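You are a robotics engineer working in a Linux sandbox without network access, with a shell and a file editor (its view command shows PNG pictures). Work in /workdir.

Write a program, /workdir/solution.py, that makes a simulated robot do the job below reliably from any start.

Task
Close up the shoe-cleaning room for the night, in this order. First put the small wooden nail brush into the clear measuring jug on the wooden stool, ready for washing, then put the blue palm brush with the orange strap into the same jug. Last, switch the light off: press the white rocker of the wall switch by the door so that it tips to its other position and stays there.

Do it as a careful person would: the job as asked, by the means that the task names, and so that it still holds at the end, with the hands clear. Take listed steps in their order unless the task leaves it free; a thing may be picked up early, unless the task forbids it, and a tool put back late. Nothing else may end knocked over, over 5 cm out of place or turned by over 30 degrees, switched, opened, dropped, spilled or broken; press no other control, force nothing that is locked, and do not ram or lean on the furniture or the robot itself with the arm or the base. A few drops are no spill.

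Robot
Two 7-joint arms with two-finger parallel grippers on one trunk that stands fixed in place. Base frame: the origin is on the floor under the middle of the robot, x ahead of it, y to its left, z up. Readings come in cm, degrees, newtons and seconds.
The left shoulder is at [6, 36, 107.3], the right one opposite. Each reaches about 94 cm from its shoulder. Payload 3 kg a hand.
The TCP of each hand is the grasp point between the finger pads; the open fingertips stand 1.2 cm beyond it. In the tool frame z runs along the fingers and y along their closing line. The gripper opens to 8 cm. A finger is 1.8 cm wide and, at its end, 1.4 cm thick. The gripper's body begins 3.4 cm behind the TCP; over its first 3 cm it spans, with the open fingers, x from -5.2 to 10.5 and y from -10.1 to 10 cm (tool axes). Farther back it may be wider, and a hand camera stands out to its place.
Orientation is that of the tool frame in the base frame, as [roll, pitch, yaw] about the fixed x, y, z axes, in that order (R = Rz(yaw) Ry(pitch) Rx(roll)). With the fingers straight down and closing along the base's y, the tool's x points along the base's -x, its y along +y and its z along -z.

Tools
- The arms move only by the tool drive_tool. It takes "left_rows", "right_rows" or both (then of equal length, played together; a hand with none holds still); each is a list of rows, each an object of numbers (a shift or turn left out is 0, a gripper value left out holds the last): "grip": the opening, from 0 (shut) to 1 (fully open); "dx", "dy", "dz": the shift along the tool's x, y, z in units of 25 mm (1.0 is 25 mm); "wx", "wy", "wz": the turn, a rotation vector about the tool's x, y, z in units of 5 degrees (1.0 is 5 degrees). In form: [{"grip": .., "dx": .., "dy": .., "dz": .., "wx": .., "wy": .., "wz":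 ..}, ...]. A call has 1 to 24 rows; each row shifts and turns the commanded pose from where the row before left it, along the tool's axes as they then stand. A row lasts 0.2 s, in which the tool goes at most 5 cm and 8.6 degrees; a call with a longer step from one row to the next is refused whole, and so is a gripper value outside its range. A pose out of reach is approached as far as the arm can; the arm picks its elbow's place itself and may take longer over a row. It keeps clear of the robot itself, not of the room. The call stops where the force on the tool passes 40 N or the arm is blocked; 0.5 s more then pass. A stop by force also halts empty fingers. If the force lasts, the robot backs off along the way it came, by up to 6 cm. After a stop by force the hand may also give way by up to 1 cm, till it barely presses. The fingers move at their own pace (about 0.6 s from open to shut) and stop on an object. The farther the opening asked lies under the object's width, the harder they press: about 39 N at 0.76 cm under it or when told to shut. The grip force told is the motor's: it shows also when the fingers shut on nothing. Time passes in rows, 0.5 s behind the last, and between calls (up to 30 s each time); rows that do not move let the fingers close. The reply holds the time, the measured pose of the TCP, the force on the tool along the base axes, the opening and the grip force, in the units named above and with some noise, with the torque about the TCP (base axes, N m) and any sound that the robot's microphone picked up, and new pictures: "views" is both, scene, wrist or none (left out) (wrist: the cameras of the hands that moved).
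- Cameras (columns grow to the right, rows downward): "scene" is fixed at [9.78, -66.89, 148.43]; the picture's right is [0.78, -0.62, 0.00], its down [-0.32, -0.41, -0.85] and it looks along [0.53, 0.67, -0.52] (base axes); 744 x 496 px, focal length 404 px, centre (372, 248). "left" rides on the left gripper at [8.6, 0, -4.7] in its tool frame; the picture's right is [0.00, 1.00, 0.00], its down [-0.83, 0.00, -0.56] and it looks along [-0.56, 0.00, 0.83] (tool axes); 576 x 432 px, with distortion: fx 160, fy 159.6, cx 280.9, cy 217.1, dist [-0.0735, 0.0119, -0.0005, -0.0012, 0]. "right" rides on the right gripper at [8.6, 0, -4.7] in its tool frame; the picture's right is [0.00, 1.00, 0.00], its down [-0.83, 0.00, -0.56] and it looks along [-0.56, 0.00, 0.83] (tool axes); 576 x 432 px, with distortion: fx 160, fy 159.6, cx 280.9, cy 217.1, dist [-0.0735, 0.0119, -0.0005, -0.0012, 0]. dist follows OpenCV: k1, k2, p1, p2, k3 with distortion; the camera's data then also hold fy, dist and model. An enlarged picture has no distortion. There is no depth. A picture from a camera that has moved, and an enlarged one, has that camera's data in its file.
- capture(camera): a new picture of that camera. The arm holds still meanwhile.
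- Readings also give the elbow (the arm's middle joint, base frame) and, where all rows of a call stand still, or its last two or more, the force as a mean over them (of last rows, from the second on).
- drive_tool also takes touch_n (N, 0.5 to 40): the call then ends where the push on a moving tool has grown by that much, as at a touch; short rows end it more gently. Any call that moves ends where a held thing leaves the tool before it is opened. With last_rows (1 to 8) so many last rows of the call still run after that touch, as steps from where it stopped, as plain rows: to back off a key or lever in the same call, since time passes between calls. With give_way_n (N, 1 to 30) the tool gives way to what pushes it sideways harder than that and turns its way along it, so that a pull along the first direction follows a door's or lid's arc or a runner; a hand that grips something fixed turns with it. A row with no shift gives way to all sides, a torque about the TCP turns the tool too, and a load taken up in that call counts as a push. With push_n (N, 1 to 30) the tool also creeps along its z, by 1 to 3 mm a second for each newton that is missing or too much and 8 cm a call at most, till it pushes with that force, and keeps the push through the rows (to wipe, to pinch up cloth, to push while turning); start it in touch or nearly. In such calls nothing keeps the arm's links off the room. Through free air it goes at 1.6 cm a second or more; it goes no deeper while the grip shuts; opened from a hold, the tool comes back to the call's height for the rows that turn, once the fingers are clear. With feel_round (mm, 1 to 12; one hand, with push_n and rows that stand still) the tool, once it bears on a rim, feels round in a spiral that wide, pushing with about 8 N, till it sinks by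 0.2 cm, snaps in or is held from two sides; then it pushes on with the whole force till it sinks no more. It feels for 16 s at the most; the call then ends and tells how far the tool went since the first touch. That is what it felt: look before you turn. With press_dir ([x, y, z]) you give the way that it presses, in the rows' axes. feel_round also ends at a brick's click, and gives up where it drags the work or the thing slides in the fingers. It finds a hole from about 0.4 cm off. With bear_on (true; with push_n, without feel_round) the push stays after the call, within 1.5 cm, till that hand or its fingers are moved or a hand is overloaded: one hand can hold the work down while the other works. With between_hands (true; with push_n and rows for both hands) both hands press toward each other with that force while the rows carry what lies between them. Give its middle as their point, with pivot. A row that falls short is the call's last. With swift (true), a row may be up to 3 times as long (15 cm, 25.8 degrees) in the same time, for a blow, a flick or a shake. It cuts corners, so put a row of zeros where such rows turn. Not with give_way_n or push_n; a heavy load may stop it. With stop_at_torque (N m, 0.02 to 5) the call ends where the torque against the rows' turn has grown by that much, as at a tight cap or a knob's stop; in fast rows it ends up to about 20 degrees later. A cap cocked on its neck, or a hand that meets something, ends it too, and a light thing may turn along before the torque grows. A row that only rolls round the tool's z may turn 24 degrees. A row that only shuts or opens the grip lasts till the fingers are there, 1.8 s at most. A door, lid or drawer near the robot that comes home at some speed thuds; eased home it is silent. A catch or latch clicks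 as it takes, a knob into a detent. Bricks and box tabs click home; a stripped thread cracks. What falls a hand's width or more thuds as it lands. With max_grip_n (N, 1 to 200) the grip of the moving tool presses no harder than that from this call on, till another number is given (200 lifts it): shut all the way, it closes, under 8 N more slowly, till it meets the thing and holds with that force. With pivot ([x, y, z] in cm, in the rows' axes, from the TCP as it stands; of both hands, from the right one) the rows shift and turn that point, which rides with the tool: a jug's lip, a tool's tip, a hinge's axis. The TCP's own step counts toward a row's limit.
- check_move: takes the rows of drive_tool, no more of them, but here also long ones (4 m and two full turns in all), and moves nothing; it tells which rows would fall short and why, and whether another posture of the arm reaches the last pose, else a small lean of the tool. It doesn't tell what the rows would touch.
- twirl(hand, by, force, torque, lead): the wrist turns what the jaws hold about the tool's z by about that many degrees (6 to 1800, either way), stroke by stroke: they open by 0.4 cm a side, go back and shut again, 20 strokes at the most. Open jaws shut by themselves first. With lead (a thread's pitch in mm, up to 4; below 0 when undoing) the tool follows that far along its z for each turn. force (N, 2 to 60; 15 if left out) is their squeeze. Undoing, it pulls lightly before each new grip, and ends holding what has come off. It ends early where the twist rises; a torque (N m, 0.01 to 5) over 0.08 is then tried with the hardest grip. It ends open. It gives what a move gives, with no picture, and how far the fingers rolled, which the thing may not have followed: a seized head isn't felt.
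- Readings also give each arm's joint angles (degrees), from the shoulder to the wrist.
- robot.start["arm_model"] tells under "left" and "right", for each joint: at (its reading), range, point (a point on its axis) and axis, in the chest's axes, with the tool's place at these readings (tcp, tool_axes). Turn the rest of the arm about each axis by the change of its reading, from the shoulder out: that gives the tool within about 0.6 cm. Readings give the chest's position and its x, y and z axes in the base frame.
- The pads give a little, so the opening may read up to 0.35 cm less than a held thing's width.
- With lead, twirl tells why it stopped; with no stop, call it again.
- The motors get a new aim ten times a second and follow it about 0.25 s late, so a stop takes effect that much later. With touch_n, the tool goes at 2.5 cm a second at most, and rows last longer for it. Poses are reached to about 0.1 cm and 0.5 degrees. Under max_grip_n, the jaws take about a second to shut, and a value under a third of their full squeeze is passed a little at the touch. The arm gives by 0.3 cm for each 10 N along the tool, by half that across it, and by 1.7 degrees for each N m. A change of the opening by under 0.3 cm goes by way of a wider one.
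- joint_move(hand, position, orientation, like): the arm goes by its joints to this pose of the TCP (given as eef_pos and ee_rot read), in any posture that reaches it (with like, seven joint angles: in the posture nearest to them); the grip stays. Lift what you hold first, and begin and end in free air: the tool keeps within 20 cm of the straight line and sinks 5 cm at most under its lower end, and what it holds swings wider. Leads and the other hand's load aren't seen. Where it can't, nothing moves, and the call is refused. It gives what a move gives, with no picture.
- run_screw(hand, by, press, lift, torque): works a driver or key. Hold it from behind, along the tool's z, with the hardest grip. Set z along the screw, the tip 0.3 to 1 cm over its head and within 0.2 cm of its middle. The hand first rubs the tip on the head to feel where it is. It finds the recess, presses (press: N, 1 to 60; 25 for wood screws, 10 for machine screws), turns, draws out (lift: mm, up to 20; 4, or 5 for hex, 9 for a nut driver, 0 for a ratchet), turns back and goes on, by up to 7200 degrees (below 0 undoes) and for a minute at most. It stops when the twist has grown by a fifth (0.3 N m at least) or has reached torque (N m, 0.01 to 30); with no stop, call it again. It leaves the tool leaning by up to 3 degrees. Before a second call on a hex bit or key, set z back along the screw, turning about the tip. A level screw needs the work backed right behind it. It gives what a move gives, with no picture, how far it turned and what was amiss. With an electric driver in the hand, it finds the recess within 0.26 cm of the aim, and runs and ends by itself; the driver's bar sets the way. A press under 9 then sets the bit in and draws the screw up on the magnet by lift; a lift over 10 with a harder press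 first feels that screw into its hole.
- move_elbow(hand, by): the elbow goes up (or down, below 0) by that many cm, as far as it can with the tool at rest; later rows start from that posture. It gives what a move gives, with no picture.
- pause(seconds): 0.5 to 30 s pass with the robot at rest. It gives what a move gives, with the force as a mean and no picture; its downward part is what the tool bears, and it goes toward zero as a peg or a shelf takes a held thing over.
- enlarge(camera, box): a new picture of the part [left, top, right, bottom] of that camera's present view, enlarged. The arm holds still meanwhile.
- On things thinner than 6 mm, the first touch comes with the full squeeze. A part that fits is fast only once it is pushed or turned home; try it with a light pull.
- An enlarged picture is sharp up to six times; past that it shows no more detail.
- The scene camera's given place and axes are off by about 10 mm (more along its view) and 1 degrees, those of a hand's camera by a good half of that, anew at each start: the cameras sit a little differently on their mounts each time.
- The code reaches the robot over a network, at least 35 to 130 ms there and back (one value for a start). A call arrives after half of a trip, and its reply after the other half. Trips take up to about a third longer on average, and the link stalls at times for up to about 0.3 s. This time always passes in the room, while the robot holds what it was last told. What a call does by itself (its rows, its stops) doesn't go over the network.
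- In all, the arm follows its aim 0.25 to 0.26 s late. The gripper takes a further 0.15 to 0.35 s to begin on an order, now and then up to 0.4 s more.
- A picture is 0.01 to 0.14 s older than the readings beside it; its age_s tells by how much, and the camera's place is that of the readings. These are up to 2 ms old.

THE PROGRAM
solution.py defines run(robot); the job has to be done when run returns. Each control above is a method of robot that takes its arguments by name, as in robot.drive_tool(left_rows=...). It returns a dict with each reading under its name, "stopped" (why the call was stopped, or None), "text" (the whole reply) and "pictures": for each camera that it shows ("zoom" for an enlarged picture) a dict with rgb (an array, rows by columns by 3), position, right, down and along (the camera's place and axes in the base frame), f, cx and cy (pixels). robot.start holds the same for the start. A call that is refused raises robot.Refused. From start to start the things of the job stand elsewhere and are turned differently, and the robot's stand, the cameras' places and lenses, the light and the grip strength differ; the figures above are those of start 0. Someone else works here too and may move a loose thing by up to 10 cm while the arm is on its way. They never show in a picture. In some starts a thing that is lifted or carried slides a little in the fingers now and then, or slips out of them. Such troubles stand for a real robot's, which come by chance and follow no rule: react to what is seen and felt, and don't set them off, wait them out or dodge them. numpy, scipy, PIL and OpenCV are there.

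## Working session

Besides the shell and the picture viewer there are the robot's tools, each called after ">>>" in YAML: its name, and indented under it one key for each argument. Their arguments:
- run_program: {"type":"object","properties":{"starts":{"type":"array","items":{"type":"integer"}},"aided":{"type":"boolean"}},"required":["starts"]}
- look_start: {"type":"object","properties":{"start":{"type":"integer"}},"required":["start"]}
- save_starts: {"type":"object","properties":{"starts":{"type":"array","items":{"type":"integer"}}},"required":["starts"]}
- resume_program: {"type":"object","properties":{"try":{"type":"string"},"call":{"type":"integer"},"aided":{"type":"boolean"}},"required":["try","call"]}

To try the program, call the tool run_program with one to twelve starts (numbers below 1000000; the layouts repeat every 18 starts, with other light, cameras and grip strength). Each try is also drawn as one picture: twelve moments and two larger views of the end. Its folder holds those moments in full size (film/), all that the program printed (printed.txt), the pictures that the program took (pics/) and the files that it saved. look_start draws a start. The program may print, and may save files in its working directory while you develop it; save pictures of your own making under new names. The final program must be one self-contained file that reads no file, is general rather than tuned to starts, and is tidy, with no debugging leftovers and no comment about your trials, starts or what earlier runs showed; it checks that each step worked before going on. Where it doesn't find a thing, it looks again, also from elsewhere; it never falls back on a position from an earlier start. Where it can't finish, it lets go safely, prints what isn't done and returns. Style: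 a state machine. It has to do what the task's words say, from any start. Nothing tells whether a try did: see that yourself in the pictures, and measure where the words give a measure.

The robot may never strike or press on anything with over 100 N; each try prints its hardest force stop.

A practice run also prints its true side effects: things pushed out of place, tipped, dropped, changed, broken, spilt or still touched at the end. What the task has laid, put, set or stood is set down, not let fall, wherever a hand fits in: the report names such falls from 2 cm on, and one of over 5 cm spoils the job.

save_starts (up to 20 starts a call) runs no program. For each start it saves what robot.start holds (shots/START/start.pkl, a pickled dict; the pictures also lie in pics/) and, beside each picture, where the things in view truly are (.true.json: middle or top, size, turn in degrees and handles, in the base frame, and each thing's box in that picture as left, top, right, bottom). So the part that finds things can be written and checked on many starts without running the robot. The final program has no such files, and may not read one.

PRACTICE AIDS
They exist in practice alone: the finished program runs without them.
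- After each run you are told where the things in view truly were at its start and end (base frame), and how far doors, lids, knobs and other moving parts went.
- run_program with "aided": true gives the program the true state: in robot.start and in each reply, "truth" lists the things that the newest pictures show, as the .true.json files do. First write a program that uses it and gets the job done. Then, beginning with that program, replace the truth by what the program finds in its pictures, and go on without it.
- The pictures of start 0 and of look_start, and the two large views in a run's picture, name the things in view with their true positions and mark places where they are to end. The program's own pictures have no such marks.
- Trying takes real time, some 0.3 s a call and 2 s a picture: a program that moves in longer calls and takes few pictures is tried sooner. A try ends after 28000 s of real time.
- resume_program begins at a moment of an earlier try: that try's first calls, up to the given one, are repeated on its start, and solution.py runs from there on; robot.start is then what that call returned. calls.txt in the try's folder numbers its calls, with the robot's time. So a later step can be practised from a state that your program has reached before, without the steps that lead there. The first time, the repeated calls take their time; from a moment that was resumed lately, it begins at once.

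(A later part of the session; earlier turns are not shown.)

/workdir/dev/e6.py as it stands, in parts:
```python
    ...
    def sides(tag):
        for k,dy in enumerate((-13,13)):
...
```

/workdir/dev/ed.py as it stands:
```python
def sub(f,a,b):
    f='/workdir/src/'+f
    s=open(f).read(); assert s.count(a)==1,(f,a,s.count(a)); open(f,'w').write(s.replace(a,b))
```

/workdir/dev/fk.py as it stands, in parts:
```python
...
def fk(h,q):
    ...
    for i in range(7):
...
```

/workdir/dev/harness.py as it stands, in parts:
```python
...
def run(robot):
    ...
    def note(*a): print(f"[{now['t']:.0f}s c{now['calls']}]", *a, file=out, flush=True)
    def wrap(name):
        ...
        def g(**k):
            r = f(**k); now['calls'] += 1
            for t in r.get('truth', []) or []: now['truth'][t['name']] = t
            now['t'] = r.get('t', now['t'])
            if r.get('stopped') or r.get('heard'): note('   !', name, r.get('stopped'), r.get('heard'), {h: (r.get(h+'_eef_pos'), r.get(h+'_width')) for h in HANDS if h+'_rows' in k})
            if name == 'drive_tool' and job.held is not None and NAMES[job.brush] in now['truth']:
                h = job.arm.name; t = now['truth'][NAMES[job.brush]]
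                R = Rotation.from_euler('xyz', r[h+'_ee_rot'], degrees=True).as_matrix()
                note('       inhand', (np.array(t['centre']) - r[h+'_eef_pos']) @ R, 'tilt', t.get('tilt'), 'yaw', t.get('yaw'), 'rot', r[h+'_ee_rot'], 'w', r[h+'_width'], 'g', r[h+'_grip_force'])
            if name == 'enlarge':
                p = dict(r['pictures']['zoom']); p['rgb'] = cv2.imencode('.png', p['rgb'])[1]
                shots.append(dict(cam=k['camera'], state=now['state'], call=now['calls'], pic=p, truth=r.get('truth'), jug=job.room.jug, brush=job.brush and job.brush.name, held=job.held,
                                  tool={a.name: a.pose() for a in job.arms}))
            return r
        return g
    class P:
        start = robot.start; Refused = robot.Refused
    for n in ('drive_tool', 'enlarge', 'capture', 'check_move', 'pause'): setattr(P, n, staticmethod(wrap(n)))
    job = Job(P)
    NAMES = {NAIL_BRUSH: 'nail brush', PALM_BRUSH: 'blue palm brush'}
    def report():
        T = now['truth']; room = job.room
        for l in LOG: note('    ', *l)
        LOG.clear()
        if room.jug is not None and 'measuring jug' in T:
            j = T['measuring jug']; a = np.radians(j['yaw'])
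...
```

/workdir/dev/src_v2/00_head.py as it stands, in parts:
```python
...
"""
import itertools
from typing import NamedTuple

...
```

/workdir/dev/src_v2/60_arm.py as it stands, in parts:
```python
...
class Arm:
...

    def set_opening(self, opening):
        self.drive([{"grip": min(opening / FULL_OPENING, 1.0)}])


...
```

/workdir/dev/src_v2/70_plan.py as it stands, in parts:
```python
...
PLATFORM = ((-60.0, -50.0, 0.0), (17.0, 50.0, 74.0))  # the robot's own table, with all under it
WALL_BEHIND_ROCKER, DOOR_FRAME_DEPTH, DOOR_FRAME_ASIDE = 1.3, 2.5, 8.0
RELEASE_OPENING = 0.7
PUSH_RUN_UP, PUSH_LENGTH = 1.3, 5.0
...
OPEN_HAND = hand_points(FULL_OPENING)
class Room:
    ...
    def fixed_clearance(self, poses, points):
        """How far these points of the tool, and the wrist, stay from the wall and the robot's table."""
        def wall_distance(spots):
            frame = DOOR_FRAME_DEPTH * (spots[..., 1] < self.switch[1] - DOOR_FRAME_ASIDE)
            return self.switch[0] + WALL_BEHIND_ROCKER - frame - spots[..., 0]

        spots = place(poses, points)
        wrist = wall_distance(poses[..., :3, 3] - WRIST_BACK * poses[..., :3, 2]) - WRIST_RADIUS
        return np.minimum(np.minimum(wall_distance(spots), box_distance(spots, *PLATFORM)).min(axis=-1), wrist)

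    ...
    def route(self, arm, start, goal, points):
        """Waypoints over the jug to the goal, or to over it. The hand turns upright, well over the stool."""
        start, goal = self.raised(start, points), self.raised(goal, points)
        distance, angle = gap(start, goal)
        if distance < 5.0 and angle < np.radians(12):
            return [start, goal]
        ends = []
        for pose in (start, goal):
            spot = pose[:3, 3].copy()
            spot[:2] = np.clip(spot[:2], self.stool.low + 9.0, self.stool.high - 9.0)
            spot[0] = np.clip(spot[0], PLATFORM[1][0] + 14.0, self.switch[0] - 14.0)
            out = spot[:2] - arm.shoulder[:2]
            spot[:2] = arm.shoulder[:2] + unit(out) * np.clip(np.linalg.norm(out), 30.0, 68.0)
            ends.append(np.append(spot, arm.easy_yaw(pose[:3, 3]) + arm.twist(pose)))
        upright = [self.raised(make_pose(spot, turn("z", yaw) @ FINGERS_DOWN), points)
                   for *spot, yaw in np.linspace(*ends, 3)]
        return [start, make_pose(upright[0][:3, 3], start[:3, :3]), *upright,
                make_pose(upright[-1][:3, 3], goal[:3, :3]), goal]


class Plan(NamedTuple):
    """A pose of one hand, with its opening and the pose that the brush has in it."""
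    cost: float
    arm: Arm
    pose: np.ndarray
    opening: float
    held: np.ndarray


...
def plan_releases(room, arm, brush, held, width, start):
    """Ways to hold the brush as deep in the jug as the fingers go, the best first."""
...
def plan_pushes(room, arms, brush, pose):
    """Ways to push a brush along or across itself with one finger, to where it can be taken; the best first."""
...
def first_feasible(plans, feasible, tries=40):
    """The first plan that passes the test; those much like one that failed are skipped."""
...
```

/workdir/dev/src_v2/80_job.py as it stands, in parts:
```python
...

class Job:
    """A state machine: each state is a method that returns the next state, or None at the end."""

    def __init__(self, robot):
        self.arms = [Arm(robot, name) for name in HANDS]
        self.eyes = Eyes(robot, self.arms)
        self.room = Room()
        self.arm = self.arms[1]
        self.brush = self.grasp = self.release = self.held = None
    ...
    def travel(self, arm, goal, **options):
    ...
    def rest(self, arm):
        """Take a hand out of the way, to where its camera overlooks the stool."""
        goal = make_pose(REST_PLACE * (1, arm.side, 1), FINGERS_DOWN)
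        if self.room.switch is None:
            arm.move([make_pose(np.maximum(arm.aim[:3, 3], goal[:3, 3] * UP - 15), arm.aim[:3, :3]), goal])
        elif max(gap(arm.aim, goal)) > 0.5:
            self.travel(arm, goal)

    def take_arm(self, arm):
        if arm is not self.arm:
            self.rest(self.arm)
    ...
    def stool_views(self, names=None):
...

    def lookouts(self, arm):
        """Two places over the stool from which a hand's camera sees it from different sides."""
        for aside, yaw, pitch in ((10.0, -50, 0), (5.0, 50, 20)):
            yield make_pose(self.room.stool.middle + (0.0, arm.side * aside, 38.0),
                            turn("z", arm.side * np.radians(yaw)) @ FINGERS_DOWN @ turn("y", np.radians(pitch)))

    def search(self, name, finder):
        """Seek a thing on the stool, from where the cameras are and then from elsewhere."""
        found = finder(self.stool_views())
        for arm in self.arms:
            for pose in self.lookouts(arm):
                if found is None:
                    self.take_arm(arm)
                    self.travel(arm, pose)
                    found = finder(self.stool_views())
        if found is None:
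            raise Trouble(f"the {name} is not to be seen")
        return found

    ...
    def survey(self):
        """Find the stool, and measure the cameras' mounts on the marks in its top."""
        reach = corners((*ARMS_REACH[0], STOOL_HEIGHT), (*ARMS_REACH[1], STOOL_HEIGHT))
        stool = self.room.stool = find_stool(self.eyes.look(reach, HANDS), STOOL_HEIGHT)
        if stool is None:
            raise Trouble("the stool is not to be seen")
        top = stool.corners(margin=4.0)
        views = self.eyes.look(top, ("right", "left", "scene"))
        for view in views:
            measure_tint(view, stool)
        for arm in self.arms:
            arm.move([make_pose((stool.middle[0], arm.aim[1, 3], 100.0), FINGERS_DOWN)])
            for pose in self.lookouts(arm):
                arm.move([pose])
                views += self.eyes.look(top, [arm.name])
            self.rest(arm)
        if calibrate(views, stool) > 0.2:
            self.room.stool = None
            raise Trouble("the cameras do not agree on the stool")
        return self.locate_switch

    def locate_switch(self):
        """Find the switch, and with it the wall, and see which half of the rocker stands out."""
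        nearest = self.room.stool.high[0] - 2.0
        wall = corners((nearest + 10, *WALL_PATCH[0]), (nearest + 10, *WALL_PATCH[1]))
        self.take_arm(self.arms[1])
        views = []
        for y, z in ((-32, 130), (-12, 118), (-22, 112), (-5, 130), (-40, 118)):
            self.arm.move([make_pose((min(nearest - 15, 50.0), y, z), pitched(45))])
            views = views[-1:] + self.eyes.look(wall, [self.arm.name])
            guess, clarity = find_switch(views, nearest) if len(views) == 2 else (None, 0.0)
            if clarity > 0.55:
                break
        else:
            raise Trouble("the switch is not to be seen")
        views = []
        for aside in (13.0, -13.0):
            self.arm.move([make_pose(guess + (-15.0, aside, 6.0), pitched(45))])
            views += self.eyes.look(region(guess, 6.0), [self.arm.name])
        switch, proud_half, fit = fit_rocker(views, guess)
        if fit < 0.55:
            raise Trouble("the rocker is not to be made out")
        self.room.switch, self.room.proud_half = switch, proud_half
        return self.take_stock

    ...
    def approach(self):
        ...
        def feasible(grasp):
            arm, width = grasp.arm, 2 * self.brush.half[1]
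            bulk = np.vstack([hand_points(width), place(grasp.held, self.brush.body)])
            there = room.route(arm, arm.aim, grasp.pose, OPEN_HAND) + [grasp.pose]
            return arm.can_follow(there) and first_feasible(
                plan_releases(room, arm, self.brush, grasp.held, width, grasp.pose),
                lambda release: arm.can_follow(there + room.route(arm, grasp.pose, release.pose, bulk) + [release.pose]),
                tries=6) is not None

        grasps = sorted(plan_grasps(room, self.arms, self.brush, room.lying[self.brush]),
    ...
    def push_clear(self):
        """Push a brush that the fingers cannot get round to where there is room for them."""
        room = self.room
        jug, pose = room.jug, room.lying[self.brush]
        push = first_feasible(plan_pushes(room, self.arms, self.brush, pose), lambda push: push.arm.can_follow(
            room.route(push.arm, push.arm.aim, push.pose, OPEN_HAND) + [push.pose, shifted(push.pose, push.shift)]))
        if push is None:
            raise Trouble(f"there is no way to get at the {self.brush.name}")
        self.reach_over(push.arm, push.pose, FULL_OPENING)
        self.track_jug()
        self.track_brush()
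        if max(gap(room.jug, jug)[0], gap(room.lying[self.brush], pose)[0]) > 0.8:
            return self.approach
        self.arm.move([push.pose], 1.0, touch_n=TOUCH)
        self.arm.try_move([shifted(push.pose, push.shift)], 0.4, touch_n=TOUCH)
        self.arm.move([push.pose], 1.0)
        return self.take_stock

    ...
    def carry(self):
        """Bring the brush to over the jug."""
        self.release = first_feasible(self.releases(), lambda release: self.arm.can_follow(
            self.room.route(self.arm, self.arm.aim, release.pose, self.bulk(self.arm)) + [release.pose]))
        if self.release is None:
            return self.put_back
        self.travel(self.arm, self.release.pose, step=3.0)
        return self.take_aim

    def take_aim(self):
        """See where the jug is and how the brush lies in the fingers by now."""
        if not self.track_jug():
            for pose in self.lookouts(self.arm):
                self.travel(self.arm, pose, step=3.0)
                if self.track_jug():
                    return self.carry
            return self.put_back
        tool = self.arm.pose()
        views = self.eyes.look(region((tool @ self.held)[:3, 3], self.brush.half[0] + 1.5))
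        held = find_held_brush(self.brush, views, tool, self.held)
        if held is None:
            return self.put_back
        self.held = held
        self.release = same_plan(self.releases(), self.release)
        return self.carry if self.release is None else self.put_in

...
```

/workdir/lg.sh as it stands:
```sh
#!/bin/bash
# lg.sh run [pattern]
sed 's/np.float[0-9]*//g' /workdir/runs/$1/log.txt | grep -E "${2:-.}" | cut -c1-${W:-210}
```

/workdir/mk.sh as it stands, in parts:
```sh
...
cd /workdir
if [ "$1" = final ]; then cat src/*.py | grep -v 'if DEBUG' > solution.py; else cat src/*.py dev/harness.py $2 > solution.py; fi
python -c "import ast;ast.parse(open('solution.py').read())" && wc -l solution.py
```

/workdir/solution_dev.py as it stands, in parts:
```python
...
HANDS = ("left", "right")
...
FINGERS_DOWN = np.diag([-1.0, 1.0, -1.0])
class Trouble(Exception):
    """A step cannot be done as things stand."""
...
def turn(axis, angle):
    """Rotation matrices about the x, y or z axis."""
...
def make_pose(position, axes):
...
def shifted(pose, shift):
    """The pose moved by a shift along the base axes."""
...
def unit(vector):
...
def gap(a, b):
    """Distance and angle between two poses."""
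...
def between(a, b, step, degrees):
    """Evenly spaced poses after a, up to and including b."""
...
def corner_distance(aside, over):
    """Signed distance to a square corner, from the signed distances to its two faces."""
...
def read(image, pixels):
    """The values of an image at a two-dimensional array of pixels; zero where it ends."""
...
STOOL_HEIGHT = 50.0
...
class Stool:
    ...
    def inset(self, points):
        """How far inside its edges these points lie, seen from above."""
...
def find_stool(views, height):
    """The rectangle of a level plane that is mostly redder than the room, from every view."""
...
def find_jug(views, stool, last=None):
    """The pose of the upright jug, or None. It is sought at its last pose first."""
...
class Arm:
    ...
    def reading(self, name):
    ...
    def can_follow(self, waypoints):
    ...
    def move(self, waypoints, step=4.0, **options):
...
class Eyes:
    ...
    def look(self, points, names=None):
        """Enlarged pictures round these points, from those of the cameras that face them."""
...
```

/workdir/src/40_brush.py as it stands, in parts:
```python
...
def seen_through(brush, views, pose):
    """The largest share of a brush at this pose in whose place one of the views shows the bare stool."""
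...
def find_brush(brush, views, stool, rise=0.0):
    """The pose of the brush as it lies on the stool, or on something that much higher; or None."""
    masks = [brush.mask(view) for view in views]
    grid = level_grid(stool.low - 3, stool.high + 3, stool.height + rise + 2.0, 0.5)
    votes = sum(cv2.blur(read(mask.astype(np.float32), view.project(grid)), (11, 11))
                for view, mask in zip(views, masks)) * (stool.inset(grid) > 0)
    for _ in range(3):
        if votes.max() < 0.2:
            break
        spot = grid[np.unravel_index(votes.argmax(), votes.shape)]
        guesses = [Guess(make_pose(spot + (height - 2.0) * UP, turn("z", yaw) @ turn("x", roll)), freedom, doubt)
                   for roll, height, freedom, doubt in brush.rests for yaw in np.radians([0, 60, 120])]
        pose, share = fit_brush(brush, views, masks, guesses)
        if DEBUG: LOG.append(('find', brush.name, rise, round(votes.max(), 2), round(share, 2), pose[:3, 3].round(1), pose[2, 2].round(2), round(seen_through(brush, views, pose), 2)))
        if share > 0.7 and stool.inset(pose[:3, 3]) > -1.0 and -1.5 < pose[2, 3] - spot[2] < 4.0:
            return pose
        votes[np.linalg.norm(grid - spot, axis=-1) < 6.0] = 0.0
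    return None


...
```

```bash
cd /workdir/dev; python - <<'E'
from ed import sub
sub('40_brush.py','''        if share > 0.7 and stool.inset(pose[:3, 3]) > -1.0 and -1.5 < pose[2, 3] - spot[2] < 4.0:
            return pose''','''        if (share > 0.7 and seen_through(brush, views, pose) < 0.2
                and stool.inset(pose[:3, 3]) > -1.0 and -1.5 < pose[2, 3] - spot[2] < 4.0):
            return pose''')
sub('40_brush.py','''        if votes.max() < 0.2:
            break''','''        if votes.max() < 0.55:
            break''')
sub('70_plan.py','''WALL_BEHIND_ROCKER, DOOR_FRAME_DEPTH, DOOR_FRAME_ASIDE = 1.3, 2.5, 8.0
''','''WALL_BEHIND_ROCKER = 1.3
DOOR_CORNER = np.array([-10.7, -19.3])  # from the switch to the corner of the door's frame, which juts from the wall
HAND_RADIUS = 11.5
''')
sub('70_plan.py','''        """How far these points of the tool, and the wrist, stay from the wall and the robot's table."""
        def wall_distance(spots):
            frame = DOOR_FRAME_DEPTH * (spots[..., 1] < self.switch[1] - DOOR_FRAME_ASIDE)
            return self.switch[0] + WALL_BEHIND_ROCKER - frame - spots[..., 0]
''','''        """How far these points of the tool, and the wrist, stay from the wall, the door and the robot's table."""
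        def wall_distance(spots):
            x, y = np.moveaxis(spots[..., :2] - self.switch[:2], -1, 0)
            return np.minimum(WALL_BEHIND_ROCKER - x, corner_distance(DOOR_CORNER[0] - x, y - DOOR_CORNER[1]))
''')
sub('70_plan.py','''            spot[0] = np.clip(spot[0], PLATFORM[1][0] + 14.0, self.switch[0] - 14.0)
''','''            spot[0] = np.clip(spot[0], PLATFORM[1][0] + room, self.switch[0] - room)
            spot[:2] -= to_door * max(room + to_door @ (spot[:2] - self.switch[:2] - DOOR_CORNER), 0.0)
''')
sub('70_plan.py','''        ends = []
        for pose in (start, goal):''','''        ends, room, to_door = [], HAND_RADIUS + 2.5, unit(np.array([1.0, -1.0]))
        for pose in (start, goal):''')
sub('70_plan.py','''

class Plan(NamedTuple):''','''
    def passable(self, arm, waypoints):
        """Whether an arm can go through these waypoints without its hand meeting what is fixed."""
        path = np.concatenate([between(start, end, 2.0, 7.0) for start, end in zip(waypoints, waypoints[1:])])
        return self.fixed_clearance(path, OPEN_HAND).min() > 0.5 and arm.can_follow(waypoints)


class Plan(NamedTuple):''')
sub('80_job.py','''            return arm.can_follow(there) and first_feasible(
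                plan_releases(room, arm, self.brush, grasp.held, width, grasp.pose),
                lambda release: arm.can_follow(there + room.route(arm, grasp.pose, release.pose, bulk) + [release.pose]),
                tries=6) is not None
''','''            return room.passable(arm, there) and first_feasible(
                plan_releases(room, arm, self.brush, grasp.held, width, grasp.pose),
                lambda release: room.passable(arm, there + room.route(arm, grasp.pose, release.pose, bulk)
                                              + [release.pose]), tries=6) is not None
''')
sub('80_job.py','''        push = first_feasible(plan_pushes(room, self.arms, self.brush, pose), lambda push: push.arm.can_follow(
            room.route(push.arm, push.arm.aim, push.pose, OPEN_HAND) + [push.pose, shifted(push.pose, push.shift)]))
''','''        push = first_feasible(plan_pushes(room, self.arms, self.brush, pose), lambda push: room.passable(
            push.arm,
            room.route(push.arm, push.arm.aim, push.pose, OPEN_HAND) + [push.pose, shifted(push.pose, push.shift)]))
''')
sub('80_job.py','''lambda release: self.arm.can_follow(
            self.room.route(''','''lambda release: self.room.passable(
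            self.arm, self.room.route(''')
sub('80_job.py','''        stool = self.room.stool = find_stool(self.eyes.look(reach, HANDS), STOOL_HEIGHT)
        if stool is None:''','''        overviews = self.eyes.look(reach, HANDS)
        stool = find_stool(overviews, STOOL_HEIGHT)
        if stool is None:''')
sub('80_job.py','''            self.room.stool = None
            raise Trouble("the cameras do not agree on the stool")
''','''            raise Trouble("the cameras do not agree on the stool")
        self.room.stool = find_stool(overviews, stool.height) or stool
''')
sub('80_job.py','''            for pose in self.lookouts(arm):
                arm.move([pose])''','''            for pose in lookouts(arm, stool):
                arm.move([pose])''')
sub('80_job.py','''    def lookouts(self, arm):
        """Two places over the stool from which a hand's camera sees it from different sides."""
        for aside, yaw, pitch in ((10.0, -50, 0), (5.0, 50, 20)):
            yield make_pose(self.room.stool.middle + (0.0, arm.side * aside, 38.0),
                            turn("z", arm.side * np.radians(yaw)) @ FINGERS_DOWN @ turn("y", np.radians(pitch)))

''','')
sub('80_job.py','''class Job:''','''def lookouts(arm, stool):
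    """Two places over the stool from which a hand's camera sees it from different sides."""
    for aside, yaw, pitch in ((10.0, -50, 0), (5.0, 50, 20)):
        yield make_pose(stool.middle + (0.0, arm.side * aside, 38.0),
                        turn("z", arm.side * np.radians(yaw)) @ FINGERS_DOWN @ turn("y", np.radians(pitch)))


class Job:''')
sub('80_job.py','for pose in self.lookouts(arm):','for pose in lookouts(arm, self.room.stool):')
sub('80_job.py','for pose in self.lookouts(self.arm):','for pose in lookouts(self.arm, self.room.stool):')
sub('80_job.py','guess + (-15.0, aside, 6.0)','guess + (-17.0, aside, 6.0)')
E
cat > x_posture.py <<'E'


def HOOK(job, now, note, robot):
    def q(arm): return np.round(arm.reading('joint angles')).astype(int).tolist(), np.round(arm.reading('elbow')).tolist()
    def cycles():
        room = job.room
        job.rest(job.arm)
        room.jug = find_jug(job.stool_views(), room.stool)
        for mode in ('none', 'none', 'none', 'elbow', 'elbow', 'elbow', 'joint'):
            for arm in job.arms:
                job.take_arm(arm)
                for pose in lookouts(arm, room.stool): job.travel(arm, pose)
                job.rest(arm)
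                a = q(arm); t0 = arm.readings['t']
                if mode == 'elbow':
                    arm.readings = robot.move_elbow(hand=arm.name, by=15)
                if mode == 'joint':
                    arm.readings = robot.joint_move(hand=arm.name, position=arm.reading('eef_pos'), orientation=arm.reading('ee_rot'), like=[0, -35, 0, 145, 0, 70, 0])
                print(mode, arm.name, a, '->', q(arm) if mode != 'none' else '', round(arm.readings['t'] - t0, 1), np.round(gap(arm.pose(), arm.aim), 2), arm.readings['stopped'])
        print(arm.readings['text'][:200])
        return None
    job.take_stock = cycles
E
cd ..; ./mk.sh dev dev/x_posture.py
```

```text
1533 solution.py
```

>>> run_program:
  starts: [6]
  aided: true

```text
start 6: the program ran to its end; ended at 200 s after 79 calls; force stops 0; side effects: none; picture: runs/017_start6/film.png
truly, at the start (base frame, cm): nail brush middle [51.0, -9.4, 51.7], turned -29.0 degrees; measuring jug middle [35.4, 2.9, 57.2], turned 72.0 degrees; blue palm brush middle [60.9, 17.3, 51.4], turned 74.0 degrees; light switch rocker middle [78.6, -15.0, 119.3], turned to 7.0 degrees (shut -7.0, open 7.0)
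truly, at the end (base frame, cm): nail brush middle [51.0, -9.4, 51.7], turned -29.0 degrees; measuring jug middle [35.4, 2.9, 57.2], turned 72.0 degrees; blue palm brush middle [60.9, 17.3, 51.4], turned 74.0 degrees; light switch rocker middle [78.6, -15.0, 119.3], turned to 7.0 degrees (shut -7.0, open 7.0)
truly, parts that move: light switch rocker turns from -7 (shut) to 7 (open) degrees: 7 at the start, 7 to 7 on the way, 7 at the end
none left ([34, -37, -21, 144, -13, 72, 22], [-3.0, 46.0, 137.0]) ->  0.0 [0.09 0.  ] None
none right ([16, -35, -6, 144, -3, 70, 12], [-5.0, -40.0, 138.0]) ->  0.0 [0.12 0.  ] None
none left ([53, -44, -36, 143, -24, 76, 32], [-0.0, 52.0, 135.0]) ->  0.0 [0.11 0.01] None
none right ([33, -37, -20, 144, -12, 72, 20], [-3.0, -45.0, 137.0]) ->  0.0 [0.12 0.01] None
none left ([73, -57, -48, 142, -39, 86, 46], [5.0, 60.0, 129.0]) ->  0.0 [0.15 0.01] None
none right ([51, -43, -34, 143, -23, 75, 31], [-1.0, -52.0, 135.0]) ->  0.0 [0.07 0.  ] None
elbow left ([76, -59, -49, 141, -40, 88, 47], [6.0, 61.0, 128.0]) -> ([22, -35, -11, 144, -7, 71, 16], [-4.0, 42.0, 138.0]) 2.0 [0.15 0.  ] None
elbow right ([72, -56, -48, 142, -38, 85, 45], [5.0, -60.0, 129.0]) -> ([15, -34, -4, 144, -3, 70, 12], [-5.0, -40.0, 138.0]) 2.1 [0.17 0.  ] None
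elbow left ([38, -38, -24, 144, -15, 72, 24], [-3.0, 47.0, 137.0]) -> ([33, -37, -20, 144, -12, 72, 21], [-3.0, 45.0, 137.0]) 1.0 [0.12 0.  ] None
elbow right ([32, -36, -19, 144, -12, 71, 20], [-3.0, -45.0, 137.0]) -> ([19, -35, -8, 144, -5, 70, 14], [-4.0, -41.0, 138.0]) 1.2 [0.24 0.  ] None
elbow left ([50, -42, -34, 143, -22, 75, 30], [-1.0, 51.0, 135.0]) -> ([21, -35, -10, 144, -6, 70, 15], [-4.0, 42.0, 138.0]) 1.5 [0.27 0.01] None
elbow right ([35, -37, -22, 144, -13, 72, 22], [-3.0, -46.0, 137.0]) -> ([25, -35, -13, 144, -8, 71, 17], [-4.0, -43.0, 138.0]) 1.1 [0.23 0.  ] None
joint left ([37, -37, -23, 144, -14, 72, 23], [-3.0, 46.0, 137.0]) -> ([4, -34, 5, 144, 3, 71, 7], [-5.0, 36.0, 138.0]) 2.5 [0.38 0.01] None
joint right ([42, -39, -28, 144, -18, 73, 26], [-2.0, -49.0, 137.0]) -> ([3, -35, 5, 144, 3, 70, 7], [-5.0, -36.0, 138.0]) 1.9 [0.18 0.  ] None
t: 200.0
left_eef_pos: [42.12, 29.66, 112.13]
left_ee_rot: [-179.8, -0.2, 179.9]
left_wrist_force: [0.3, 0.1, -0.4]
left_wrist_torque: [-0.01, -0.01, 0.0]
left_width: 8.01
left_grip_force: 0.1
left_jo
Not done: the nail brush is not in the jug.
Not done: the palm brush is not in the jug.
Not done: the light is still on.
```

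```bash
cd /workdir; cat dev/fk.py | head -40; grep -h -E "take_stock cpu|press_switch cpu" runs/01*/log.txt | grep -E "\[4[12]\.[0-9]*, -?(29|30)" | sed 's/.*\(left\|right\).* q \[\(.*\)\] aimerr.*/\1 \2/' | awk '{a=$2<0?-$2:$2; print a, $0}' | sort -n | tail -8
```

```text
import pickle,numpy as np
from scipy.spatial.transform import Rotation as R
D=pickle.load(open('/workdir/shots/0/start.pkl','rb'))
def fk(h,q):
    m=D['arm_model'][h]; P=np.array(m['point']+[m['tcp']]); A=np.array(m['axis'])
    for i in range(7):
        r=R.from_rotvec(A[i]*np.radians(q[i]-m['at'][i])).as_matrix()
        P[i+1:]=(P[i+1:]-P[i])@r.T+P[i]; A[i+1:]=A[i+1:]@r.T
    return P+[0,0,107.3],A
if __name__=='__main__':
    import sys
    np.set_printoptions(precision=1,suppress=True)
    P,A=fk(sys.argv[1],list(map(float,sys.argv[2:]))); print('elbow',P[3],'wrist',P[4],'ax6',A[5],'tcp',P[7])
63 left  63 -49 -42 142 -31  80  38
66 left  66 -52 -44 142 -33  82  40
114 right -114   51  136  142  -33   81   40
115 right -115   51  137  143  -33   80   40
118 right -118   49  138  143  -30   80   38
119 right -119   48  139  142  -30   79   37
120 right -120   48  139  142  -30   79   36
123 right -123   45  142  143  -27   77   34
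```

```bash
cd /workdir/dev; python - <<'E'
import fk,numpy as np
np.set_printoptions(precision=1,suppress=True)
for h,q in (('right',[-114,51,136,142,-33,81,40]),('right',[-123,45,142,143,-27,77,34]),('left',[66,-52,-44,142,-33,82,40]),('left',[90,-70,-55,140,-55,95,50])):
    g=np.array([4,-35,5,144,3,70,7])
    T=np.array([fk.fk(h,np.array(q)*(1-s)+g*s)[0][[3,7]] for s in np.linspace(0,1,21)])
    print(h,'tcp',T[0,1],T[:,1].min(0),T[:,1].max(0),'elbow',T[:,0].min(0),T[:,0].max(0))
E
grep -l -E "q \[ *-?1[0-9][0-9] " ../runs/01*/log.txt; cd ..; W=140 ./lg.sh 011_start12 ' q \[' | sed 's/cpu [0-9.]*//; s/aimerr.*//' | head -24
```

```text
right tcp [ 42.2 -29.7 112.1] [ 36.9 -32.2  89.8] [ 42.5 -25.6 112.6] elbow [ -5.4 -57.3 131.8] [ 17.4 -31.  139.5]
right tcp [ 42.1 -29.6 111.9] [ 37.5 -32.4  90.2] [ 42.6 -26.2 112.6] elbow [ -5.4 -53.6 134.2] [ 16.1 -30.4 139.5]
left tcp [ 41.9  30.  112.3] [ 40.5  29.7 112.3] [ 42.3  30.6 116. ] elbow [ -6.5  36.1 131.4] [  2.6  57.7 137.9]
left tcp [ 44.2  28.8 110.4] [ 39.   28.8 110.4] [ 44.2  32.  119.1] elbow [ -7.8  36.1 122.6] [ 12.8  64.1 137.9]
../runs/010_start4/log.txt
../runs/011_start0/log.txt
../runs/011_start11/log.txt
../runs/011_start7/log.txt
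../runs/013_start6/log.txt
[23s c17] survey  right [41.99, -29.88, 112.0] [-179.8, 0.1, -179.8] w 7.99 q [ 12 -35  -2 145  -2  70  11] 
[34s c25] locate_switch  right [58.7, -32.91, 125.17] [-180.0, 44.8, -180.0] w 7.99 q [  0 -27   4 137  -2  25   5] 
[38s c35] take_stock  right [41.89, -29.9, 112.04] [-179.8, 0.2, 179.8] w 7.99 q [  3 -35   6 145   3  70   7] 
[45s c39] approach  right [28.21, -10.86, 69.35] [172.1, -0.1, -89.2] w 6.69 q [ 31  33   8 155 -25  -1 -29] 
[57s c53] close_in  right [28.13, -11.0, 54.25] [172.0, -0.1, -89.7] w 6.69 q [ 42  63  -4 134 -36 -14 -16] 
[57s c53] recover  right [28.13, -11.0, 54.25] [172.0, -0.1, -89.7] w 6.69 q [ 42  63  -4 134 -36 -14 -16] 
[62s c63] take_stock  right [42.0, -30.1, 112.06] [179.8, 0.2, -179.9] w 6.69 q [-14 -37  20 144  12  72  -2] 
[69s c67] approach  right [28.27, -11.12, 69.29] [172.0, 0.0, -89.4] w 6.69 q [ 22  34  10 152 -52   2  -8] 
[82s c81] close_in  right [28.09, -11.04, 52.28] [172.0, -0.1, -89.8] w 6.69 q [ 44  68  -7 129 -48 -16  -3] 
[85s c83] pick_up  right [28.12, -11.17, 55.11] [172.0, -0.1, -89.8] w 3.64 q [ 43  62  -7 134 -49 -15  -3] 
[90s c85] carry  right [43.78, 9.07, 69.84] [179.8, -0.2, -84.9] w 3.64 q [ 25  50  23 110 -40  28 -19] 
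[90s c91] take_aim  right [43.78, 9.07, 69.84] [179.8, -0.2, -84.9] w 3.64 q [ 25  50  23 110 -40  28 -19] 
[100s c95] put_in  right [43.53, 9.18, 66.1] [-180.0, 0.0, -84.9] w 4.35 q [ 28  55  20 107 -41  25 -18] 
[102s c100] check_jug  right [43.53, 9.03, 71.99] [-180.0, 0.0, -85.0] w 8.0 q [ 24  47  24 113 -38  28 -19] 
[106s c110] take_stock  right [41.73, -29.98, 112.1] [179.9, 0.1, 179.8] w 8.0 q [-12 -37  18 145  12  72  -1] 
[116s c115] approach  right [26.65, 19.5, 68.48] [-179.9, -0.2, -20.4] w 8.0 q [ 40  55  28 108 -49  30 -58] 
[128s c129] close_in  right [26.78, 19.4, 51.6] [180.0, -0.1, -21.2] w 8.0 q [ 41  82  26  85 -64  29 -53] 
[131s c131] pick_up  right [26.71, 19.34, 54.52] [179.9, -0.1, -21.2] w 5.58 q [ 40  78  27  90 -64  30 -52] 
[135s c133] carry  right [43.58, 9.05, 69.73] [-179.9, 9.9, -40.0] w 5.58 q [  8  58  38 110 -47  31 -66] 
[135s c139] take_aim  right [43.58, 9.05, 69.73] [-179.9, 9.9, -40.0] w 5.58 q [  8  58  38 110 -47  31 -66] 
[143s c143] put_in  right [43.61, 9.1, 68.45] [-179.9, 9.8, -40.1] w 6.26 q [  9  60  36 108 -48  30 -66] 
[145s c148] check_jug  right [43.36, 9.22, 74.48] [-179.8, 9.8, -40.1] w 7.96 q [  4  53  43 113 -45  34 -66] 
[151s c158] take_stock  right [41.89, -30.25, 112.08] [-180.0, -0.1, -179.9] w 7.96 q [-30 -42  32 144  22  75 -11] 
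[175s c174] press_switch  right [41.88, -30.0, 111.92] [179.9, 0.1, -179.9] w 0.0 q [-42 -48  41 143  30  79 -18] 
```

```bash
cd /workdir; for r in 011_start0 011_start11 010_start4 011_start7; do echo $r; W=140 ./lg.sh $r ' q \[' | sed 's/cpu [0-9.]*//; s/aimerr.*//; s/w [0-9.]* //' | grep right | grep -B2 -m1 -A1 -E "q \[ *-?1[0-9][0-9] "; done
```

```text
011_start0
[83s c73] check_jug  right [67.92, -16.11, 73.9] [179.8, -9.9, -85.8] q [  3  50  18  96 -36  43 -51] 
[88s c83] take_stock  right [41.87, -29.86, 111.96] [179.9, 0.1, 179.6] q [-18 -38  23 144  15  72  -3] 
[160s c146] press_switch  right [41.95, -29.83, 112.01] [179.9, -0.2, 179.8] q [-118   49  138  143  -30   80   38] 
011_start11
[118s c119] check_jug  right [47.74, 1.28, 73.74] [180.0, 0.0, -138.3] q [  8  44  30 119 -45  29  31] 
[122s c129] take_stock  right [42.0, -30.0, 111.87] [-179.9, 0.2, -179.8] q [-24 -40  28 144  18  73  -8] 
[145s c144] press_switch  right [41.92, -29.83, 111.88] [-179.9, 0.3, 179.9] q [-115   51  137  143  -33   80   40] 
010_start4
[94s c97] put_in  right [55.83, 9.43, 65.9] [-180.0, 0.1, -152.6] q [ 12  71  35  84 -53  43  42] 
[96s c102] check_jug  right [55.77, 9.48, 71.95] [179.9, 0.1, -152.6] q [ 10  63  38  90 -50  45  42] 
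[101s c112] take_stock  right [42.03, -29.88, 112.11] [-179.9, -0.1, -179.9] q [-114   51  136  142  -33   81   40] 
[108s c116] approach  right [32.47, 12.56, 68.66] [179.8, 0.1, -62.6] q [ 15  59  42 114 -69  37 -13] 
011_start7
[138s c134] put_in  right [74.85, 8.22, 68.47] [179.8, 19.9, -147.4] q [ 23  82  17  51 -28  30  12] 
[141s c139] check_jug  right [74.83, 8.11, 74.52] [179.9, 19.9, -147.3] q [ 20  72  19  62 -30  31  14] 
[238s c247] press_switch  right [42.03, -30.02, 112.19] [-179.9, 0.1, 179.7] q [-119   48  139  142  -30   79   37] 
```

```bash
cd /workdir/dev; python - <<'E'
from ed import sub
sub('60_arm.py','''    def set_opening(self, opening):''','''    def unwind(self):
        """In free air, go back to the first posture if the shoulder has crept round. The hand ends where it is."""
        first = self.robot.start[f"{self.name}_joint angles"]
        if abs(self.reading("joint angles")[0] - first[0]) > 40:
            with contextlib.suppress(self.robot.Refused):
                self.readings = self.robot.joint_move(hand=self.name, position=self.reading("eef_pos"),
                                                      orientation=self.reading("ee_rot"), like=first)
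                self.aim = self.pose()

    def set_opening(self, opening):''')
sub('00_head.py','import itertools\n','import contextlib\nimport itertools\n')
sub('80_job.py','''            self.travel(arm, goal)

''','''            self.travel(arm, goal)
        arm.unwind()

''')
s=open('harness.py').read()
s=s.replace("'check_move', 'pause')","'check_move', 'pause', 'joint_move')")
s=s.replace("""            r = f(**k); now['calls'] += 1
""","""            try: r = f(**k)
            except robot.Refused as e:
                now['calls'] += 1; note('   ! REFUSED', name, str(e)[:200]); raise
            now['calls'] += 1
            if name == 'joint_move': note('   ! joint_move', k['hand'], np.round(r[k['hand'] + '_joint angles']), r['t'] - now['t'])
""")
open('harness.py','w').write(s)
E
cd ..; ./mk.sh dev
```

```text
1526 solution.py
```

>>> run_program:
  starts: [36,37,38,39,40,41,42,43,44]
  aided: true

```text
start 36: the program ran to its end; ended at 203 s after 185 calls; force stops 0; side effects: none; picture: runs/018_start36/film.png
truly, at the start (base frame, cm): nail brush middle [52.1, -20.2, 51.7], turned -80.0 degrees; measuring jug middle [66.4, -15.0, 57.2], turned -154.0 degrees; blue palm brush middle [71.6, 24.7, 51.4], turned -15.0 degrees; light switch rocker middle [83.6, -15.0, 119.3], turned to 7.0 degrees (shut -7.0, open 7.0)
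truly, at the end (base frame, cm): nail brush middle [67.8, -14.5, 52.1], turned -99.0 degrees; measuring jug middle [66.4, -15.1, 57.2], turned -154.0 degrees; blue palm brush middle [67.9, -14.7, 55.2], turned -41.0 degrees; light switch rocker middle [83.6, -15.0, 119.3], turned to -6.9 degrees (shut -7.0, open 7.0)
truly, parts that move: light switch rocker turns from -7 (shut) to 7 (open) degrees: 7 at the start, -6.9 to 7 on the way, -6.9 at the end
pick_up: the nail brush is not in the fingers
Done: both brushes are in the jug and the light is off.

start 37: the program ran to its end; ended at 181 s after 175 calls; force stops 0; side effects: none; picture: runs/018_start37/film.png
truly, at the start (base frame, cm): nail brush middle [48.0, -13.4, 51.7], turned 143.0 degrees; measuring jug middle [68.9, -15.1, 57.2], turned -5.0 degrees; blue palm brush middle [38.3, 20.3, 51.4], turned 110.0 degrees; light switch rocker middle [78.6, -20.0, 119.3], turned to 7.0 degrees (shut -7.0, open 7.0)
truly, at the end (base frame, cm): nail brush middle [66.8, -14.9, 52.5], turned 144.0 degrees; measuring jug middle [68.5, -14.8, 57.2], turned -8.0 degrees; blue palm brush middle [66.9, -15.3, 55.8], turned 44.0 degrees; light switch rocker middle [78.6, -20.0, 119.3], turned to -6.9 degrees (shut -7.0, open 7.0)
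truly, parts that move: light switch rocker turns from -7 (shut) to 7 (open) degrees: 7 at the start, -6.9 to 7 on the way, -6.9 at the end
Done: both brushes are in the jug and the light is off.

start 38: the program ran to its end; ended at 176 s after 175 calls; force stops 0; side effects: none; picture: runs/018_start38/film.png
truly, at the start (base frame, cm): nail brush middle [37.6, 3.6, 51.7], turned 8.0 degrees; measuring jug middle [64.5, -4.3, 57.2], turned -89.0 degrees; blue palm brush middle [38.1, 15.4, 51.4], turned -12.0 degrees; light switch rocker middle [88.6, -15.0, 119.3], turned to 7.0 degrees (shut -7.0, open 7.0)
truly, at the end (base frame, cm): nail brush middle [64.6, -2.9, 52.1], turned 26.0 degrees; measuring jug middle [64.5, -4.3, 57.2], turned -89.0 degrees; blue palm brush middle [64.7, -2.9, 55.2], turned -19.0 degrees; light switch rocker middle [88.6, -15.0, 119.3], turned to -6.9 degrees (shut -7.0, open 7.0)
truly, parts that move: light switch rocker turns from -7 (shut) to 7 (open) degrees: 7 at the start, -6.9 to 7 on the way, -6.9 at the end
Done: both brushes are in the jug and the light is off.

start 39: the program ran to its end; ended at 165 s after 154 calls; force stops 0; side effects: none; picture: runs/018_start39/film.png
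truly, at the start (base frame, cm): nail brush middle [46.6, -29.2, 51.7], turned -98.0 degrees; measuring jug middle [74.3, -0.9, 57.2], turned 20.0 degrees; blue palm brush middle [53.2, -2.1, 51.4], turned 113.0 degrees; light switch rocker middle [83.6, -20.0, 119.3], turned to 7.0 degrees (shut -7.0, open 7.0)
truly, at the end (base frame, cm): nail brush middle [72.8, -1.3, 52.1], turned -137.0 degrees; measuring jug middle [74.2, -0.9, 57.2], turned 20.0 degrees; blue palm brush middle [73.6, -0.9, 55.2], turned 42.0 degrees; light switch rocker middle [83.6, -20.0, 119.3], turned to -6.9 degrees (shut -7.0, open 7.0)
truly, parts that move: light switch rocker turns from -7 (shut) to 7 (open) degrees: 7 at the start, -6.9 to 7 on the way, -6.9 at the end
Done: both brushes are in the jug and the light is off.

start 40: the program ran to its end; ended at 167 s after 175 calls; force stops 0; side effects: none; picture: runs/018_start40/film.png
truly, at the start (base frame, cm): nail brush middle [47.7, -22.0, 51.7], turned 10.0 degrees; measuring jug middle [57.1, 9.7, 57.2], turned 11.0 degrees; blue palm brush middle [32.5, 12.5, 51.4], turned -62.0 degrees; light switch rocker middle [88.6, -15.0, 119.3], turned to 7.0 degrees (shut -7.0, open 7.0)
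truly, at the end (base frame, cm): nail brush middle [55.6, 9.6, 52.1], turned 27.0 degrees; measuring jug middle [57.1, 9.7, 57.2], turned 11.0 degrees; blue palm brush middle [55.6, 9.3, 55.2], turned -78.0 degrees; light switch rocker middle [88.6, -15.0, 119.3], turned to -6.9 degrees (shut -7.0, open 7.0)
truly, parts that move: light switch rocker turns from -7 (shut) to 7 (open) degrees: 7 at the start, -6.9 to 7 on the way, -6.9 at the end
Done: both brushes are in the jug and the light is off.

start 41: the program ran to its end; ended at 270 s after 269 calls; force stops 0; side effects: none; picture: runs/018_start41/film.png
truly, at the start (base frame, cm): nail brush middle [42.5, -27.0, 51.7], turned -117.0 degrees; measuring jug middle [56.5, 2.1, 57.2], turned 142.0 degrees; blue palm brush middle [28.2, -1.7, 51.4], turned 7.0 degrees; light switch rocker middle [78.6, -20.0, 119.3], turned to 7.0 degrees (shut -7.0, open 7.0)
truly, at the end (base frame, cm): nail brush middle [57.3, 1.3, 52.2], turned -94.0 degrees; measuring jug middle [56.6, 2.1, 57.2], turned 143.0 degrees; blue palm brush middle [58.0, 1.4, 55.5], turned 25.0 degrees; light switch rocker middle [78.6, -20.0, 119.3], turned to -6.9 degrees (shut -7.0, open 7.0)
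truly, parts that move: light switch rocker turns from -7 (shut) to 7 (open) degrees: 7 at the start, -6.9 to 7 on the way, -6.9 at the end
pick_up: the nail brush is not in the fingers
pick_up: the right hand did not get there: stopped in row 3 (right hand): the held thing left the tool; the commanded pose is now the measured one
close_in: the fingers did not get round the palm brush: stopped in row 15 (left hand): the arm was blocked (arm near the robot's body); the commanded pose is now the measured one
close_in: the fingers did not get round the palm brush: stopped in row 1 (right hand): the arm was blocked (arm near the robot's body); the commanded pose is now the measured one
Done: both brushes are in the jug and the light is off.

start 42: the program ran to its end; ended at 173 s after 171 calls; force stops 0; side effects: none; picture: runs/018_start42/film.png
truly, at the start (base frame, cm): nail brush middle [51.0, -9.4, 51.7], turned -29.0 degrees; measuring jug middle [35.4, 2.9, 57.2], turned 72.0 degrees; blue palm brush middle [60.9, 17.3, 51.4], turned 74.0 degrees; light switch rocker middle [78.6, -15.0, 119.3], turned to 7.0 degrees (shut -7.0, open 7.0)
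truly, at the end (base frame, cm): nail brush middle [34.9, 1.4, 52.1], turned -8.0 degrees; measuring jug middle [35.4, 2.9, 57.2], turned 72.0 degrees; blue palm brush middle [34.7, 0.4, 55.2], turned 51.0 degrees; light switch rocker middle [78.6, -15.0, 119.3], turned to -6.9 degrees (shut -7.0, open 7.0)
truly, parts that move: light switch rocker turns from -7 (shut) to 7 (open) degrees: 7 at the start, -6.9 to 7 on the way, -6.9 at the end
Done: both brushes are in the jug and the light is off.

start 43: the program ran to its end; ended at 166 s after 166 calls; force stops 0; side effects: none; picture: runs/018_start43/film.png
truly, at the start (base frame, cm): nail brush middle [72.5, -19.9, 51.7], turned -147.0 degrees; measuring jug middle [74.2, 9.5, 57.2], turned 100.0 degrees; blue palm brush middle [77.5, 30.0, 51.4], turned 113.0 degrees; light switch rocker middle [83.6, -15.0, 119.3], turned to 7.0 degrees (shut -7.0, open 7.0)
truly, at the end (base frame, cm): nail brush middle [74.5, 8.0, 52.1], turned -147.0 degrees; measuring jug middle [74.2, 9.5, 57.2], turned 100.0 degrees; blue palm brush middle [74.3, 8.2, 55.3], turned 134.0 degrees; light switch rocker middle [83.6, -15.0, 119.3], turned to -6.9 degrees (shut -7.0, open 7.0)
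truly, parts that move: light switch rocker turns from -7 (shut) to 7 (open) degrees: 7 at the start, -6.9 to 7 on the way, -6.9 at the end
Done: both brushes are in the jug and the light is off.

start 44: the program ran to its end; ended at 164 s after 154 calls; force stops 0; side effects: none; picture: runs/018_start44/film.png
truly, at the start (base frame, cm): nail brush middle [53.1, -23.9, 51.7], turned -50.0 degrees; measuring jug middle [63.5, 2.3, 57.2], turned 89.0 degrees; blue palm brush middle [62.2, 24.1, 51.4], turned 115.0 degrees; light switch rocker middle [83.6, -15.0, 119.3], turned to 7.0 degrees (shut -7.0, open 7.0)
truly, at the end (base frame, cm): nail brush middle [63.5, 0.8, 52.1], turned -27.0 degrees; measuring jug middle [63.5, 2.3, 57.2], turned 89.0 degrees; blue palm brush middle [63.5, 0.7, 55.2], turned 88.0 degrees; light switch rocker middle [83.6, -15.0, 119.3], turned to -6.9 degrees (shut -7.0, open 7.0)
truly, parts that move: light switch rocker turns from -7 (shut) to 7 (open) degrees: 7 at the start, -6.9 to 7 on the way, -6.9 at the end
Done: both brushes are in the jug and the light is off.
```

```bash
cd /workdir; grep -H -E "joint_move|REFUSED" runs/018*/log.txt | cut -c6-150; echo; W=190 ./lg.sh 018_start37 'put_in|take_aim|carry|  jug \[[0-9]|held|!|release|inhand' | sed -n '1,45p'
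```

```text
018_start36/log.txt:[198s c184]    ! joint_move right [-46. -50.  43. 142.  32.  81. -21.] 4.099999999999994
018_start37/log.txt:[107s c99]    ! joint_move right [-34. -44.  35. 143.  24.  76. -13.] 2.9000000000000057
018_start37/log.txt:[155s c148]    ! joint_move right [-34. -43.  35. 144.  24.  75. -13.] 1.299999999999983
018_start37/log.txt:[180s c174]    ! joint_move right [-39. -47.  39. 143.  28.  78. -16.] 0.8000000000000114
018_start38/log.txt:[172s c174]    ! joint_move right [-46. -51.  44. 142.  33.  81. -20.] 4.5
018_start43/log.txt:[162s c165]    ! joint_move right [-34. -44.  36. 144.  25.  76. -13.] 3.799999999999983

[83s c76]        inhand [-0.95 -0.02  1.03] tilt 0 yaw 145.0 rot [-179.9, 29.8, 145.3] w 3.56 g 31.7
[83s c76]      held [-1.25 -0.    0.61] pitch -29 at [ 56.75 -14.31  55.22] true [56.7, -14.3, 54.7] 0
[87s c78]        inhand [-0.97  0.02  1.04] tilt 40 yaw 169.0 rot [-179.9, -10.1, 169.0] w 3.56 g 32.0
[87s c78] carry cpu 0.1 right [66.94, -14.87, 73.09] [-179.9, -10.1, 169.0] w 3.56 q [ 32  52 -16  92  25  48  14] aimerr [ 0.04 -0.07  0.15]
[87s c78]      release cost -2.5 [ 66.9  -14.8   62.17]
[87s c78]      held [-1.25 -0.    0.61] pitch -29 at [ 68.04 -15.09  72.27] true [67.7, -15.0, 71.9] 40
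[87s c84] take_aim cpu 1.0 right [66.94, -14.87, 73.09] [-179.9, -10.1, 169.0] w 3.56 q [ 32  52 -16  92  25  48  14] aimerr [ 0.04 -0.07  0.15]
[87s c84]      release cost -2.8 [ 66.88 -14.67  62.17]
[87s c84]      held nail brush 1.0 [0.03 0.02]
[87s c84]      held [-1.26  0.03  0.61] pitch -29 at [ 68.06 -15.06  72.27] true [67.7, -15.0, 71.9] 40
[89s c85]        inhand [-0.93 -0.    1.12] tilt 40 yaw 169.0 rot [-179.9, -10.0, 169.0] w 3.56 g 32.0
[94s c86]        inhand [-0.97  0.07  1.04] tilt 40 yaw 169.0 rot [-179.9, -10.0, 169.0] w 3.56 g 31.9
[96s c87]        inhand [-0.99  0.03  1.09] tilt 40 yaw 169.0 rot [-179.9, -10.0, 169.0] w 3.56 g 31.8
[99s c91]        inhand [-1.63 -0.24  9.62] tilt 80 yaw 144.0 rot [-179.9, -10.0, 169.0] w 4.25 g 0.0
[100s c92] put_in cpu 1.5 right [66.97, -14.64, 66.26] [-179.9, -10.0, 169.0] w 4.25 q [ 31  62 -14  87  26  44  13] aimerr [0.09 0.03 0.09]
[107s c99]    ! joint_move right [-34. -44.  35. 143.  24.  76. -13.] 2.9000000000000057
[132s c126]        inhand [-0.03 -0.02  0.14] tilt 0 yaw 110.0 rot [179.7, -0.1, -69.4] w 4.84 g 31.0
[132s c126]      held [ 0.   -0.   -0.07] pitch 1 at [38.19 20.16 54.51] true [38.2, 20.2, 54.3] 0
[138s c128]        inhand [-0.03  0.05  0.17] tilt 0 yaw 49.0 rot [-179.8, -0.2, -130.4] w 4.83 g 30.7
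[138s c128] carry cpu 0.1 right [67.12, -14.56, 69.17] [-179.8, -0.2, -130.4] w 4.83 q [-118  -71  131   93   68   50  -65] aimerr [ 0.05 -0.1  -0.01]
[138s c128]      release cost -1.0 [ 67.07 -14.46  63.67]
[138s c128]      held [ 0.   -0.   -0.07] pitch 1 at [ 67.12 -14.56  69.24] true [67.1, -14.5, 69.0] 0
[138s c134] take_aim cpu 0.8 right [67.12, -14.56, 69.17] [-179.8, -0.2, -130.4] w 4.83 q [-118  -71  131   93   68   50  -65] aimerr [ 0.05 -0.1  -0.01]
[138s c134]      release cost -1.2 [ 67.01 -14.59  63.67]
[138s c134]      held palm brush 0.61 [0.05 0.01]
[138s c134]      held [-0.04  0.03 -0.05] pitch 0 at [ 67.13 -14.51  69.22] true [67.1, -14.5, 69.0] 0
[141s c135]        inhand [-0.04 -0.01  0.1 ] tilt 0 yaw 49.0 rot [-179.8, -0.2, -130.9] w 4.82 g 30.6
[144s c136]        inhand [-0.08 -0.02  0.13] tilt 0 yaw 49.0 rot [-179.9, -0.2, -130.9] w 4.82 g 30.1
[147s c140]        inhand [ 0.49 -0.28  7.83] tilt 16 yaw 44.0 rot [-179.9, -0.2, -130.9] w 5.52 g 0.0
[149s c141] put_in cpu 1.5 right [66.97, -14.64, 67.64] [-179.8, -0.2, -130.9] w 5.52 q [-118  -73  132   92   69   49  -65] aimerr [-0.04 -0.05 -0.03]
[155s c148]    ! joint_move right [-34. -43.  35. 144.  24.  75. -13.] 1.299999999999983
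[174s c171]    ! drive_tool None click {'right': ([76.93, -19.75, 120.59], 0.0)}
[180s c174]    ! joint_move right [-39. -47.  39. 143.  28.  78. -16.] 0.8000000000000114
```

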